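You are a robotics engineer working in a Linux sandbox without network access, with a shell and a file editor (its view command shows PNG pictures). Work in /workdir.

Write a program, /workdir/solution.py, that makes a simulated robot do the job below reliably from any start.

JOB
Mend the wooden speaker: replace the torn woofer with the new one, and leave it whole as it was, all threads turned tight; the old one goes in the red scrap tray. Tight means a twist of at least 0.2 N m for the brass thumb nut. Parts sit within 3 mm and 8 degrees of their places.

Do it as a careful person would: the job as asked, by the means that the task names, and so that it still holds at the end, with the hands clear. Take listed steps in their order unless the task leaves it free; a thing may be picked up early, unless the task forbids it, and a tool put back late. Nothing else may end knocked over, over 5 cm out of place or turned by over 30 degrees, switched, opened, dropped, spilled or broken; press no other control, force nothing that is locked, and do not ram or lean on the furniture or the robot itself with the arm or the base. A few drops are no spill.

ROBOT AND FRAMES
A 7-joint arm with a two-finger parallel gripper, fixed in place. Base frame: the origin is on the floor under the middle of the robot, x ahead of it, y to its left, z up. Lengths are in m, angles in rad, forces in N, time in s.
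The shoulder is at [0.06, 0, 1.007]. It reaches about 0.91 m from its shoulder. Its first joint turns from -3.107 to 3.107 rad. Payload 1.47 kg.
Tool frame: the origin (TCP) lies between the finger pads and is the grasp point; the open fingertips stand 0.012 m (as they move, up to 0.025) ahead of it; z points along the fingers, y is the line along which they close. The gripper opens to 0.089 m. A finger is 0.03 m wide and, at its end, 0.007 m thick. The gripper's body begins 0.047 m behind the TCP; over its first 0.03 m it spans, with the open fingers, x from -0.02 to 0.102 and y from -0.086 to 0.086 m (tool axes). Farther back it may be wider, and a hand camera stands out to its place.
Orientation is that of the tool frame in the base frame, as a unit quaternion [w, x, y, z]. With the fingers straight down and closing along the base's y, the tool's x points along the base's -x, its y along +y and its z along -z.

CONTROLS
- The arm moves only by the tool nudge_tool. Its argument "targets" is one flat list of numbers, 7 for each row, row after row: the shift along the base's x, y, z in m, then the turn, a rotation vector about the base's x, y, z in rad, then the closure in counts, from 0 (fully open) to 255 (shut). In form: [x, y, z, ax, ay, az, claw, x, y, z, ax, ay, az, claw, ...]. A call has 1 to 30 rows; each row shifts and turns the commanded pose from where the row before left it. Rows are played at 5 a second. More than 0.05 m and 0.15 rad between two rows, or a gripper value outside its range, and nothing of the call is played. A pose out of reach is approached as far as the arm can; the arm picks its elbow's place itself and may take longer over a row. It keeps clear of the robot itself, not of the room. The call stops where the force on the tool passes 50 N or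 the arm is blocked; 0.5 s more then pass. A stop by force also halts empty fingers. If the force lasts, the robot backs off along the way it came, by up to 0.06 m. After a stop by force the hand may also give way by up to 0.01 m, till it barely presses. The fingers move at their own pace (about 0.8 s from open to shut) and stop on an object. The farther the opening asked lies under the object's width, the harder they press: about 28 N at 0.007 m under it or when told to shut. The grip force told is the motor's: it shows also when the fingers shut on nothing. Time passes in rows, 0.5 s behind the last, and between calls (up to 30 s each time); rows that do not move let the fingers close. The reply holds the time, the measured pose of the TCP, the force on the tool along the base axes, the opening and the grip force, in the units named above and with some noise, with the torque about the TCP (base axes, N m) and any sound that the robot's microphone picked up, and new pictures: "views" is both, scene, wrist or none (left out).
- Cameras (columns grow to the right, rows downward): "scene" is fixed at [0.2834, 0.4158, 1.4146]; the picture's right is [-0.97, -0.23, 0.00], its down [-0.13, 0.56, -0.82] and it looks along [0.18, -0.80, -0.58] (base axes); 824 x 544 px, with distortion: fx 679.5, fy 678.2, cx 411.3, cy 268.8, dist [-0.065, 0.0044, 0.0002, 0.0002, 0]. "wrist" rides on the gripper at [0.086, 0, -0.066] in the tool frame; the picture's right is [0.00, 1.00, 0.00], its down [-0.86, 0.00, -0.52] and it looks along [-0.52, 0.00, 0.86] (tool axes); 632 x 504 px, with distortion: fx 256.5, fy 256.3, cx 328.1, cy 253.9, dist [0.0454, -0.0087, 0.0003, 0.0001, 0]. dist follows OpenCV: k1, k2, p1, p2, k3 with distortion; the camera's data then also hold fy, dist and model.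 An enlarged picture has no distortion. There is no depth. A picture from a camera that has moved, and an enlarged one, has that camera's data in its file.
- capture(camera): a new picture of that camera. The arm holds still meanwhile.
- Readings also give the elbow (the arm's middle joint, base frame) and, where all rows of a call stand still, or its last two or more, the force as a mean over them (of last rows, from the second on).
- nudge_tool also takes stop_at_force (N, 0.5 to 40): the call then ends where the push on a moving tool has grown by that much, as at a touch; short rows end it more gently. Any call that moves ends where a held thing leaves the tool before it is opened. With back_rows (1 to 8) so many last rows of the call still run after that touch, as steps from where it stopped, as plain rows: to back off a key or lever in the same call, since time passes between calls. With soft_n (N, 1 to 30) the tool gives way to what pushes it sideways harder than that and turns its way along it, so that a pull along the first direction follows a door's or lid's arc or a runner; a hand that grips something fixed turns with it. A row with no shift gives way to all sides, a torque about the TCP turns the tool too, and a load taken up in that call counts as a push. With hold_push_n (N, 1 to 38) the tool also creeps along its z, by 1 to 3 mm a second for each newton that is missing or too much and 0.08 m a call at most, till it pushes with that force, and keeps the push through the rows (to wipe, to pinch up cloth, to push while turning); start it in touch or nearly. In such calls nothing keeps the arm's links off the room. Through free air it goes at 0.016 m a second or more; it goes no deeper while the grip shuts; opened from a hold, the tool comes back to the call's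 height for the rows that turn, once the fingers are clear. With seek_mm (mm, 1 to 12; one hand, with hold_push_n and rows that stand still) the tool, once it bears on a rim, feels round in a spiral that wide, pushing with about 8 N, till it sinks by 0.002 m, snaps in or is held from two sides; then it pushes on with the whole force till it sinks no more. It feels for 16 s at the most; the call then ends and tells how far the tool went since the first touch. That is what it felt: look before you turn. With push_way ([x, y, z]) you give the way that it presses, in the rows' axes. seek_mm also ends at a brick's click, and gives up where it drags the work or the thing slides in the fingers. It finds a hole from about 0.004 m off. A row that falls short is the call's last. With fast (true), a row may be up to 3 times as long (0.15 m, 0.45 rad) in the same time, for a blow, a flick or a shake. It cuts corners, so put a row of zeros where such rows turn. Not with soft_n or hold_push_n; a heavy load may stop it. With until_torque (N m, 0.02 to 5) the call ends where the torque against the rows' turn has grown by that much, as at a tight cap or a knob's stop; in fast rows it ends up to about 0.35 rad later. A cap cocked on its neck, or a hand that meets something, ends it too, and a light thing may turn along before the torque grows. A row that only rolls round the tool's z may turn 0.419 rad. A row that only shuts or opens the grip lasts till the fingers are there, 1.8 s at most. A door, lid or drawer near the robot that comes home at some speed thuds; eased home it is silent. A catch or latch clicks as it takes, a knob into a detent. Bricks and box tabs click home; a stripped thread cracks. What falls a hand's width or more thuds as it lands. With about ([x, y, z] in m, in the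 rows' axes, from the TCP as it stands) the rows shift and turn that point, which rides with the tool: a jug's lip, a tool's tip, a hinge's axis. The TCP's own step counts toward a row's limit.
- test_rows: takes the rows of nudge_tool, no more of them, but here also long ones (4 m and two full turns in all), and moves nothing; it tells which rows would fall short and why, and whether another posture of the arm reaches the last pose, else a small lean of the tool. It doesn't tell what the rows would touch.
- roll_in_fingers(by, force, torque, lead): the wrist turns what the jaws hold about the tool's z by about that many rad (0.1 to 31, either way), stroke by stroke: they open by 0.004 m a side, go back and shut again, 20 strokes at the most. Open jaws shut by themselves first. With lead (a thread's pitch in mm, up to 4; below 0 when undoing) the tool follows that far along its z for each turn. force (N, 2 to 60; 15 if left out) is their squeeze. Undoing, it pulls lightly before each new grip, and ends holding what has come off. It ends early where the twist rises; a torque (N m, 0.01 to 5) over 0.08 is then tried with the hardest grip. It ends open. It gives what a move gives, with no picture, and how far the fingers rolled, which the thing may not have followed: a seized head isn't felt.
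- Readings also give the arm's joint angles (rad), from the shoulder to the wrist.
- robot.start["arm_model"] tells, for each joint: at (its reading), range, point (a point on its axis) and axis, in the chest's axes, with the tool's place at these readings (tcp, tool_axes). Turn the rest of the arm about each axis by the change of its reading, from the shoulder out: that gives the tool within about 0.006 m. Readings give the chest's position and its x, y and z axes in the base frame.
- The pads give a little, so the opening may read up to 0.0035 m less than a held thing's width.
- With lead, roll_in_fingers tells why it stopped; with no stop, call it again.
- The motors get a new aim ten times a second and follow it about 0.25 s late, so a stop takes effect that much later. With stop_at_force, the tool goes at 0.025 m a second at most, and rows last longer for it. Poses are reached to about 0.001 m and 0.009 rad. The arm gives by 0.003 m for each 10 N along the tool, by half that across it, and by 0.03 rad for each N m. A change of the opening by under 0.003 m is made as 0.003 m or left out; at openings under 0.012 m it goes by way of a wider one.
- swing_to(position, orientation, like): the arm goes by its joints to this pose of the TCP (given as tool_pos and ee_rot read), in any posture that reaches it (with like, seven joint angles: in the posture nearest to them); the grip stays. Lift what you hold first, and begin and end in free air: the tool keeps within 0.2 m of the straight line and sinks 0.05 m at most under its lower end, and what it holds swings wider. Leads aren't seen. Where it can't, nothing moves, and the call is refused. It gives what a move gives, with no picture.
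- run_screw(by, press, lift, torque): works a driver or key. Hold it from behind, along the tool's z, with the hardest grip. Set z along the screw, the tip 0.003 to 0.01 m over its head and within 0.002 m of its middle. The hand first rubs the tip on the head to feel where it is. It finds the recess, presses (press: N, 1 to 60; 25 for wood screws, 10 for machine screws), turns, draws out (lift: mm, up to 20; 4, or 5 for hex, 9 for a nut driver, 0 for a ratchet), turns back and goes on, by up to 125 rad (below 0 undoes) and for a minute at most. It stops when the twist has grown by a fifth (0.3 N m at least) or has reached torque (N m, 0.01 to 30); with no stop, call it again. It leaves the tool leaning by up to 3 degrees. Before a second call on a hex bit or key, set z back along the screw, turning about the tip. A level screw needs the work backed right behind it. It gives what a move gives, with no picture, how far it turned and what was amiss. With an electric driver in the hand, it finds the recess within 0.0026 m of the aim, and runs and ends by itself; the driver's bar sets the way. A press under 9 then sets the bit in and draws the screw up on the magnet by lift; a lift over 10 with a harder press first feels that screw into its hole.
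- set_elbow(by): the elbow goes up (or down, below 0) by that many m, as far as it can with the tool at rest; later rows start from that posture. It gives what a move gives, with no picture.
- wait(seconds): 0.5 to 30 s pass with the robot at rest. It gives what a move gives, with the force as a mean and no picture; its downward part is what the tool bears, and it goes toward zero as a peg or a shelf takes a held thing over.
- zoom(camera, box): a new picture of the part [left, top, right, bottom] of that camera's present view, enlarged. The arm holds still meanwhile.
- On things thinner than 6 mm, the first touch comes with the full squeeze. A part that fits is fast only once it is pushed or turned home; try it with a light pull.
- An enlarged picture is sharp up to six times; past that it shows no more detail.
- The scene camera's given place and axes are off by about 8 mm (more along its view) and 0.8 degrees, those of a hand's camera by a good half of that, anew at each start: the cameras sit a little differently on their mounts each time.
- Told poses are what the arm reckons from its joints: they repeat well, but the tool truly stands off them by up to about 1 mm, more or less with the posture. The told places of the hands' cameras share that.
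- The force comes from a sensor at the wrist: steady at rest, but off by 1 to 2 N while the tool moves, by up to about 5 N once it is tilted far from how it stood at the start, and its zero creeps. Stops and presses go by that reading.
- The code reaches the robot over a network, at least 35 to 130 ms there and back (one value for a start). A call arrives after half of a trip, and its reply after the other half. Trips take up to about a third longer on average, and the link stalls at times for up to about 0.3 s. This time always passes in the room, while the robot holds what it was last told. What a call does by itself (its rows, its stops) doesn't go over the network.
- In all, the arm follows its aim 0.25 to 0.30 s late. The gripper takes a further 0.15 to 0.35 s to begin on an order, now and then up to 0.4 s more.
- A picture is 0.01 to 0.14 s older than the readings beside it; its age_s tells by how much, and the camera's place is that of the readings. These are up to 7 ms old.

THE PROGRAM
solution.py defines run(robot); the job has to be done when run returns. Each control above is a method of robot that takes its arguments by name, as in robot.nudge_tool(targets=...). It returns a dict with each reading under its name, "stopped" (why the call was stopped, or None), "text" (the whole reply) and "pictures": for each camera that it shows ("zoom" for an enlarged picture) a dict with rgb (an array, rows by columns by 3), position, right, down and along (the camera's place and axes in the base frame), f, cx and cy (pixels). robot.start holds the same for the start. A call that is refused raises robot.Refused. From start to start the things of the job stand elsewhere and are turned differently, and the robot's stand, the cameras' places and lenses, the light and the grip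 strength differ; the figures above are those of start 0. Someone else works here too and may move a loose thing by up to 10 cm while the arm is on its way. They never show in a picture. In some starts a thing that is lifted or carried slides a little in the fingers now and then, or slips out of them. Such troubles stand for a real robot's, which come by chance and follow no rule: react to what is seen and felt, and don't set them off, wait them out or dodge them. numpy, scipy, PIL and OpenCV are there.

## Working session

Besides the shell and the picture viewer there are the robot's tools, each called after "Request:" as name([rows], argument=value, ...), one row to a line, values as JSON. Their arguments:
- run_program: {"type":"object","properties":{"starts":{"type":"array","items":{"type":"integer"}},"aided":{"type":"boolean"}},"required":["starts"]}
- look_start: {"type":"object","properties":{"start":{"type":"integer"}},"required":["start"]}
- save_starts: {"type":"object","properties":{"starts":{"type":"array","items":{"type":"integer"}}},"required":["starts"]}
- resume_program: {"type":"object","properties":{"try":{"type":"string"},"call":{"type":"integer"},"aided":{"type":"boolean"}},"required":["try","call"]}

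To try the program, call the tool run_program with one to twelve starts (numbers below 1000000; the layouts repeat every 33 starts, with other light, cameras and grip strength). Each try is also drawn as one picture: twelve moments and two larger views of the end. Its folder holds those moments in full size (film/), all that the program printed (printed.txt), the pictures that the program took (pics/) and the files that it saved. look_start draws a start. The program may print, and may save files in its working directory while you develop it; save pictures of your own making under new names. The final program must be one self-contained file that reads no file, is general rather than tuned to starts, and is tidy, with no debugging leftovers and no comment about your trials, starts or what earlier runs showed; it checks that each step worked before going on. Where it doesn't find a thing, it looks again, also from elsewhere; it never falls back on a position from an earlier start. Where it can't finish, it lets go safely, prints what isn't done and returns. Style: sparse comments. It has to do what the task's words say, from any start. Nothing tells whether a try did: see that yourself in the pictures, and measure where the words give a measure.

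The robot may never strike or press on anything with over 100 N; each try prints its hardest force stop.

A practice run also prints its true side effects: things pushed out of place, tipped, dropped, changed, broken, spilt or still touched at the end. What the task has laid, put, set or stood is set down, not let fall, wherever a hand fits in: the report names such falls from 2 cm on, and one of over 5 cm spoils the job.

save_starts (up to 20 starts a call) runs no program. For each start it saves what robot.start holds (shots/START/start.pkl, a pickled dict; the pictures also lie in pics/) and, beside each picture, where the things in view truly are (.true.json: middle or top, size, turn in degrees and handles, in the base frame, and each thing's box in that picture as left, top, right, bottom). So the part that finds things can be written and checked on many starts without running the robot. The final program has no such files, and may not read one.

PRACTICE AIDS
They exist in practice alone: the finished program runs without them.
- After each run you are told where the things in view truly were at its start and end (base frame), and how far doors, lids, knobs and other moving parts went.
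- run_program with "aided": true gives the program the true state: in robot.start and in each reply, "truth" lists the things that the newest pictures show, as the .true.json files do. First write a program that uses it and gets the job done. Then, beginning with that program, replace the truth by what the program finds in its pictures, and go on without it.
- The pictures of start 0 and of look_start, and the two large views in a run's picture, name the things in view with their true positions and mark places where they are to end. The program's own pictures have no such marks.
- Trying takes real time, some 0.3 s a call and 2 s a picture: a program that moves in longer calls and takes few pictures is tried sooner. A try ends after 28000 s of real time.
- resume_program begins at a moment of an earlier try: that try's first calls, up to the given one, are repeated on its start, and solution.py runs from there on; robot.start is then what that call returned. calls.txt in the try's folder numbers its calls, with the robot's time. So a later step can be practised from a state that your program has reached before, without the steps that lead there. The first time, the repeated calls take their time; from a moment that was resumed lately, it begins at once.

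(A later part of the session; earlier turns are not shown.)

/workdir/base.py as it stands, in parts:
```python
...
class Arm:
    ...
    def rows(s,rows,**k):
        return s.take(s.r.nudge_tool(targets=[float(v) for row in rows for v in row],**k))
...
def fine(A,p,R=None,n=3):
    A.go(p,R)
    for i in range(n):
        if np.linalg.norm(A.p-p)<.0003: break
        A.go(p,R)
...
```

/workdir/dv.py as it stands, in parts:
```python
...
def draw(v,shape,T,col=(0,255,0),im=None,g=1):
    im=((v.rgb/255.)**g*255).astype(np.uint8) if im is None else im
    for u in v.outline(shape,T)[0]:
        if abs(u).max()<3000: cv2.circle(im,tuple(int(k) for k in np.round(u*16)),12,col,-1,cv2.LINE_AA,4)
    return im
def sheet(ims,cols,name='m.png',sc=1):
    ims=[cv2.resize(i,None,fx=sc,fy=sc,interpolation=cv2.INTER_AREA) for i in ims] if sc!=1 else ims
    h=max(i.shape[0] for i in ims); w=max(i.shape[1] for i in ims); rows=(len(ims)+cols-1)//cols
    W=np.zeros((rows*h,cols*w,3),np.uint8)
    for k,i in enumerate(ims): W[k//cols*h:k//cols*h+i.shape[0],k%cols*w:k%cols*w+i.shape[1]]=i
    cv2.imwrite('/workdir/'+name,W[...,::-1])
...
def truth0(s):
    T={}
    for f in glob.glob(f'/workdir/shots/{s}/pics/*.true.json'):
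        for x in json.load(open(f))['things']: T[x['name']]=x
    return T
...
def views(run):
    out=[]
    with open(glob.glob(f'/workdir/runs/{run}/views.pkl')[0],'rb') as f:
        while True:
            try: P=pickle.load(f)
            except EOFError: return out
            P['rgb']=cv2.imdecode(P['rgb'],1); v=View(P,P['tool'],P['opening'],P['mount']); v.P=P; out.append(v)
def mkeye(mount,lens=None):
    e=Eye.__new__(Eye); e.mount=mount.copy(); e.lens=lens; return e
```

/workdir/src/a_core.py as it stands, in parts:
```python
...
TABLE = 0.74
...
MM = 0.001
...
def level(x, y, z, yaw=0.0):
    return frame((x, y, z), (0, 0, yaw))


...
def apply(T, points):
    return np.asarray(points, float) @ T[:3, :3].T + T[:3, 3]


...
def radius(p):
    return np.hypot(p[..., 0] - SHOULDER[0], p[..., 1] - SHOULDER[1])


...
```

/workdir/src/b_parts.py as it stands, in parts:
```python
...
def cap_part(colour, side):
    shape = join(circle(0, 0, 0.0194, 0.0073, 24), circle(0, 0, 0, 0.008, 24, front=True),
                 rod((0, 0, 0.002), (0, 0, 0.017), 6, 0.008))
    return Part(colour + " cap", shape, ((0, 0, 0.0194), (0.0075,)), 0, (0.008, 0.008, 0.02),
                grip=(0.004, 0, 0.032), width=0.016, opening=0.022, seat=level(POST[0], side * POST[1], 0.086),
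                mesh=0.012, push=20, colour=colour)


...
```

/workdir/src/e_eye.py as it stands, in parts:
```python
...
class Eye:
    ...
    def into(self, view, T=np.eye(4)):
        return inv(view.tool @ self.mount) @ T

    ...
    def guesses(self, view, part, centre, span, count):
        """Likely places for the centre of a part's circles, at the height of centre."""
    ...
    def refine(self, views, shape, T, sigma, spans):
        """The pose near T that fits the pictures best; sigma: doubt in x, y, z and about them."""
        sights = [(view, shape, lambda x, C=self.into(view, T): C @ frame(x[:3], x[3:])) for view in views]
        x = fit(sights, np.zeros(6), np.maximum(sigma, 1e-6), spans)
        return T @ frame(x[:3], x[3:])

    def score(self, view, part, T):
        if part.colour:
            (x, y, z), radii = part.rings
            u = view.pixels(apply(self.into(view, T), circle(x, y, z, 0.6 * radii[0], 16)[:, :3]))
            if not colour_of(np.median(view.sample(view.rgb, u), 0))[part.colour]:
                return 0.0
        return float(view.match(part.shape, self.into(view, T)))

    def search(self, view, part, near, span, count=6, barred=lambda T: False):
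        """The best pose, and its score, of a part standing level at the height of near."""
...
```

View /workdir/m.png

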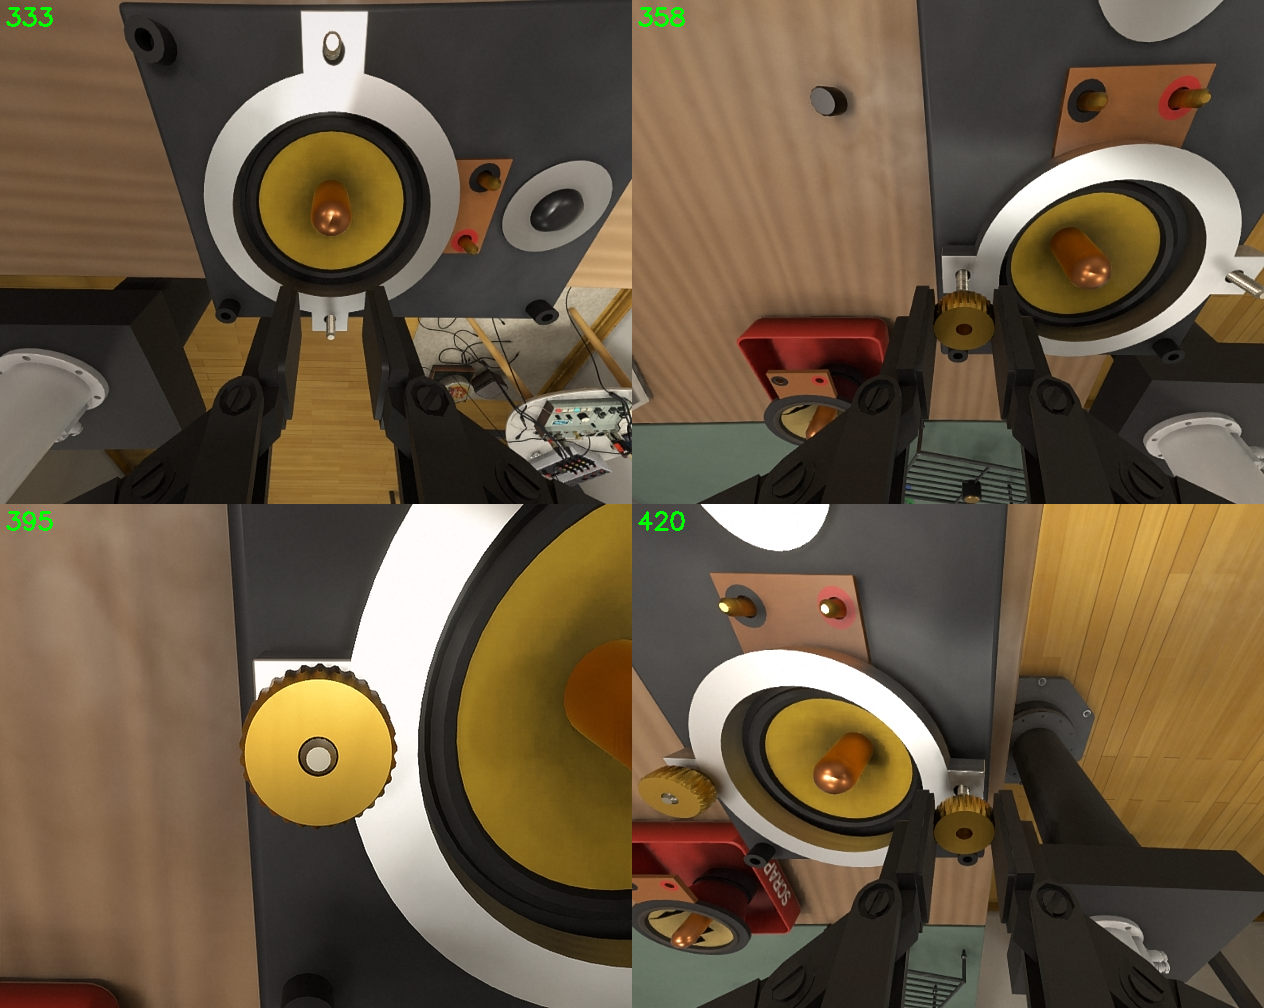

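```bash
cd /workdir && cat > t16.py <<'EOF'
from dv import *
ims=[]
V=views('017_start8'); v=[v for v in V if v.P['call']==490][0]; eye=mkeye(v.P['mount'])
cap=cap_part('red',-1)
tr=[x for x in v.P['truth'] if x['name']=='red terminal cap'][0]; print(tr)
T,s=eye.search(v,cap,(.71,.22,TABLE),.025); print(T[:3,3],s)
print(eye.guesses(v,cap,np.array([.71,.22,TABLE+.0194]),.025,6))
T0=level(*tr['centre'][:2],TABLE); T1=eye.refine([v],cap.shape,T0,(4*MM,4*MM,2*MM,0,0,0),(.002,.001,.0007)); print(T1[:3,3],eye.score(v,cap,T1))
im=draw(v,cap.shape,eye.into(v,T),(0,255,0)); draw(v,cap.shape,eye.into(v,T1),(0,0,255),im); ims.append(im)
V=views('017_start0')
for v in V:
    if v.P['held'] in('red cap','black cap') and len(ims)<4:
        eye=mkeye(v.P['mount']); ims.append(draw(v,cap.shape,eye.into(v,v.tool@v.P['hold']),g=.6))
sheet(ims,2)
EOF
python t16.py
```

```text
{'name': 'red terminal cap', 'centre': [0.71, 0.221, 0.749], 'size': [0.016, 0.016, 0.019], 'yaw': 16.0, 'tilt': 0, 'foot_top_z': [0.74, 0.759]}
[0.704  0.2181 0.7398] 0.5157545283101641
[[0.7095 0.22   0.7594]
 [0.6998 0.2157 0.7594]
 [0.7105 0.2061 0.7594]
 [0.7041 0.2184 0.7594]
 [0.6854 0.2232 0.7594]
 [0.7234 0.2173 0.7594]]
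[0.7094 0.2202 0.7406] 0.0
```

View /workdir/m.png

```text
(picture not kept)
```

```bash
cd /workdir
sed -n '/== step 4/,/== step 5/p' runs/017_start0/log.txt | grep 'grasp\|stroke\|hold\|lower\|lift' | cut -c1-150; grep -h 'hold .*cap\|inspect .*cap\|inspect thumb' runs/017_start{1,8,16}/log.txt | cut -c1-130 | head -30
```

```text
 118   168 grasp thumb nut [-0.42 -0.16 -0.09 mm | -0.1 -0.1 0.1 deg] 0.0 w0.0260 F[-1.6 -0.1  0.5] T[0.06 0.02 0.  ] j7 0.67 
 119   170 stroke 8 [ 412.6 -355.9  866.2] w0.0256 F[ 0.  -0.2 -0.2] T[-0.02  0.03  0.01] j7 -2.58 
 122   178 stroke 13 [ 412.4 -355.6  867.4] w0.0256 F[-0.2 -0.7 -0.2] T[ 0.08  0.09 -0.02] j7 -2.58 
 125   188 stroke 13 [ 412.6 -355.5  868.4] w0.0260 F[ 0.5 -1.4 -2.2] T[ 0.06 -0.04  0.02] j7 -2.57 
 128   198 stroke 13 [ 412.5 -355.7  870. ] w0.0256 F[ 0.4 -0.2  0.7] T[ 0.    0.04 -0.04] j7 -2.57 
 131   206 stroke 13 [ 412.8 -355.8  871.1] w0.0252 F[ 0.1 -3.3 -1.7] T[ 0.   -0.04 -0.02] j7 -2.57 
 134   215 stroke 13 [ 412.7 -356.   872.5] w0.0260 F[-0.3 -2.6 -0.6] T[ 0.    0.04 -0.01] j7 -2.57 
 137   224 stroke 13 [ 412.4 -355.7  874.2] w0.0260 F[-0.2 -0.3  0.3] T[ 0.05 -0.01  0.  ] j7 -2.58 
 140   233 stroke 13 [ 412.7 -355.5  875.1] w0.0252 F[ 0.3 -0.8  0.6] T[ 0.11  0.05 -0.01] j7 -2.57 
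 143   241 stroke 9 [ 412.6 -355.3  876.5] w0.0256 F[ 0.1 -0.1  0. ] T[ 0.03  0.03 -0.01] j7 -0.94 
 145   245 lift w0.0256 F[ 0.2 -0.1 -0.4] T[ 0.03  0.04 -0.02] j7 -0.93 
 147   246 hold thumb nut [0.18 -0.01 -0.08 mm | -0.0 -0.2 -0.0 deg] 0.09 true-est [-0.87 -0.7  -4.42] yaw -66.8 tilt 0
 150   250 hold thumb nut [-0.14 -0.13 -0.23 mm | 0.0 -1.0 0.0 deg] -0.02 true-est [ 0.12 -0.53 -4.68] yaw -66.2 tilt 1
 152   255 lower [ 0.54 -0.19  4.21] w0.0256 F[ 0.2 -0.3  0.5] T[0.09 0.08 0.  ] j7 0.52 stopped in row 4: FORCE
  55   102 inspect red cap [-0.03 0.04 0.42 mm | -0.0 0.0 0.0 deg] 0.72 true-est [ 0.27 -0.1  -0.42] yaw -0.2 tilt 0
  70   120 hold red cap [-0.39 -0.13 -0.02 mm | -0.0 0.1 -0.0 deg] 0.38 true-est [ 0.71 -0.05 -0.38] yaw -0.2 tilt 0
  74   125 hold red cap [-0.46 -0.16 -0.07 mm | 0.0 0.1 0.0 deg] 0.47 true-est [ 0.74 -0.01 -0.01] yaw 0.0 tilt 0
  81   139 inspect black cap [-0.00 0.04 -0.58 mm | -0.0 0.0 0.0 deg] 0.59 true-est [-0.2   0.5   0.58] yaw -0.2 tilt 0
  96   155 hold black cap [-0.18 0.00 -0.07 mm | 0.0 0.2 -0.0 deg] 0.41 true-est [-0.19  0.16 -0.33] yaw -0.2 tilt 0
  99   160 hold black cap [-0.23 0.01 -0.11 mm | -0.0 0.3 0.0 deg] 0.44 true-est [ 0.42 -0.19 -0.19] yaw 0.2 tilt 0
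 106   173 inspect thumb nut [0.02 0.11 -0.88 mm | -0.0 0.0 0.0 deg] 0.8 true-est [0.34 0.06 0.88] yaw -0.2 tilt 0
 160   291 inspect thumb nut [-0.08 0.17 -0.36 mm | -0.0 -0.0 0.0 deg] 0.75 true-est [0.11 0.22 0.36] yaw -0.2 tilt 0
 428   768 inspect thumb nut [-0.03 -0.28 -1.44 mm | 0.0 -0.0 0.0 deg] 0.67 true-est [-0.36  0.31  1.44] yaw -63.2 tilt 0
  54    97 inspect red cap [-0.01 -0.00 -0.39 mm | 0.0 0.0 0.0 deg] 0.0 true-est [0.44 0.17 0.38] yaw -0.3 tilt 0
  69   112 hold red cap [-0.36 -0.20 0.21 mm | 0.0 0.0 0.0 deg] 0.39 true-est [ 0.87  0.34 -0.11] yaw -0.3 tilt 0
  72   117 hold red cap [-0.50 -0.03 0.11 mm | 0.0 -0.9 0.0 deg] 0.38 true-est [ 0.36  0.16 -0.91] yaw -13.2 tilt 0
  79   130 inspect black cap [-0.00 0.02 0.40 mm | 0.0 0.0 0.0 deg] 0.62 true-est [ 0.47  0.28 -0.41] yaw -0.3 tilt 0
  94   145 hold black cap [-0.35 -0.05 0.19 mm | -0.0 0.1 -0.0 deg] 0.39 true-est [ 0.94 -0.23 -0.71] yaw -0.3 tilt 0
  97   151 hold black cap [-0.39 -0.04 0.14 mm | 0.0 0.1 0.0 deg] 0.43 true-est [ 0.64  0.75 -0.84] yaw 0.2 tilt 0
 104   164 inspect thumb nut [-0.12 0.06 -0.04 mm | -0.0 -0.0 0.0 deg] 0.78 true-est [-0.15  0.21  0.03] yaw -0.3 tilt 0
 158   279 inspect thumb nut [-0.16 0.15 -0.42 mm | -0.0 -0.0 0.0 deg] 0.79 true-est [0.62 0.15 0.41] yaw -0.3 tilt 0
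 425   732 inspect thumb nut [-0.10 0.09 -2.01 mm | -0.0 -0.0 -0.0 deg] 0.75 true-est [-0.2  0.2  1. ] yaw 78.7 tilt 0
 487   981 inspect thumb nut [-0.01 0.06 -2.50 mm | -0.0 -0.0 0.0 deg] 0.09 true-est [-0.44  0.32 12.49] yaw 109.7 tilt 4
  54    98 inspect red cap [-0.02 -0.05 0.53 mm | -0.0 -0.0 0.0 deg] 0.64 true-est [ 0.91 -0.86 -0.53] yaw -0.1 tilt 0
  69   113 hold red cap [0.03 -0.14 -0.09 mm | 0.0 -0.3 0.0 deg] 0.38 true-est [ 1.09 -0.71 -0.32] yaw 0.0 tilt 0
  72   121 hold red cap [-0.10 -0.13 -0.21 mm | 0.0 -0.2 0.0 deg] 0.0 true-est [ 0.82  0.16 -0.3 ] yaw -0.3 tilt 0
  79   136 inspect black cap [0.01 0.08 -0.06 mm | -0.0 -0.0 -0.0 deg] 0.6 true-est [ 0.52 -0.06  0.06] yaw -0.1 tilt 0
  94   151 hold black cap [-0.28 -0.22 0.01 mm | 0.0 0.0 0.0 deg] 0.34 true-est [ 0.43 -0.3  -0.61] yaw -0.1 tilt 0
  97   158 hold black cap [-0.29 -0.26 -0.00 mm | 0.0 0.0 0.0 deg] 0.43 true-est [ 0.43  0.77 -0.28] yaw 0.1 tilt 0
 104   173 inspect thumb nut [-0.13 -0.10 -0.56 mm | 0.0 -0.0 0.0 deg] 0.72 true-est [ 0.15 -0.76  0.56] yaw -0.1 tilt 0
 158   288 inspect thumb nut [-0.06 -0.15 -0.92 mm | 0.0 -0.0 0.0 deg] 0.75 true-est [ 0.64 -0.66  0.92] yaw -0.1 tilt 0
 424   733 inspect thumb nut [-0.02 -0.17 0.33 mm | 0.0 -0.0 0.0 deg] 0.4 true-est [ 0.09 -0.65 -1.34] yaw 147.9 tilt 0
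```

```bash
cd /workdir && cat > t17.py <<'EOF'
from dv import *
import collections
names=collections.Counter(); rows=[]
for s in range(33):
    tr=truth0(s)
    for n,x in tr.items():
        if 'size' in x and 'foot_top_z' in x and x['foot_top_z'][1]>0.85 and n not in('speaker cabinet','wire guard','brass thumb nut'):
            T=level(*x['centre'],np.radians(x['yaw'])); a,b,_=np.array(x['size'])/2
            g=np.array([(u*a,v*b,0) for u in np.linspace(-1,1,9) for v in np.linspace(-1,1,9)])
            rows.append((round(float(radius(apply(T,g)).min()),3),s,n,x['size'],x['tilt'],x['foot_top_z'],round(float(radius(np.array(x['centre']))),3)))
for r in sorted(rows)[:8]: print(r)
print(len(rows), collections.Counter(r[2] for r in rows))
EOF
python t17.py
```

```text
0 Counter()
```

```bash
cd /workdir && python - <<'EOF'
from dv import *
import collections
c=collections.Counter()
for s in range(33):
    for n in truth0(s): c[n]+=1
print(c)
# where the picture-based map says tall things may be: draw a few maps with spots
EOF
cat t13.py | head -40
```

```text
Counter({'speaker cabinet': 33, 'woofer': 33, 'clamp ring': 33, 'brass thumb nut': 33, 'red terminal cap': 33, 'black terminal cap': 33, 'wire guard': 33, 'torn woofer': 33, 'scrap tray': 32, 'red scrap tray': 11, 'blue channel board': 8, 'green channel board': 7, 'needle meter': 6, 'yellow fader cap': 1, 'body sleeve': 1})
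from dv import *
import sys
F=pickle.load(open('found.pkl','rb'))
ims=[]
for s in map(int,sys.argv[1:]):
    eye,V=survey(s); t0=time.time()
    cab,woof,tray=cabinet_part(),woofer_part('new woofer'),tray_part()
    cab.pose,woof.pose,tray.pose=F[s]['speaker cabinet'],F[s]['woofer'],F[s]['scrap tray']
    B=Bench(eye,V,tray,[cab,woof,tray])
    parts=[guard_part(),ring_part(),woof,nut_part(1),nut_part(-1),cap_part('red',-1),cap_part('black',1)]
    for margin in (.02,.012,.006):
        taken=[(t,t.pose) for t in B.things]; got=[]
        for p in parts:
            src=p.pose if p is woof else cab.pose@p.seat
            G=next(G for G in p.grips() if workable(src@G,.03+(p is not woof)*p.mesh))
            if p is woof and tilt_of(G)<.01: continue
            sp=B.find_spot(p,G,cab.pose@p.seat@G,taken,margin)
            if sp is None: break
            taken.append((p,sp)); got.append((p,sp,G))
        else: break
    print(s,margin,len(got),[round(float(tilt_of(g[2])),2) for g in got],round(time.time()-t0,1))
    acc=[]
    for v in V:
        g,rgb,seen=eye.top_view(v,v.rgb,np.array([.06,0,TABLE]),.95,CELL); acc.append(np.where(seen[...,None],rgb,np.nan))
    im=np.nan_to_num(np.nanmedian(acc,0)).astype(np.uint8).copy()
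    im[B.bare]=im[B.bare]//2+120; im[B.heights>0]//=2
    for p,sp,G in got:
        im[footprint(p,sp,B.grid,0)]=(0,0,255) if p is not woof else (255,0,255)
        m=covers(sp@G,B.grid,*HAND_BODY); im[m&~ndimage.binary_erosion(m)]=(255,0,0)
    c=(cab.pose[:2,3]+tray.pose[:2,3])/2*.8; i,j=int(190+c[1]/CELL),int(190+(c[0]-.06)/CELL); im=np.pad(im,((60,60),(60,60),(0,0)))
    ims.append(im[i+60-105:i+60+105,j+60-105:j+60+105][::-1])
sheet([cv2.resize(i,None,fx=1.3,fy=1.3) for i in ims],7)
```

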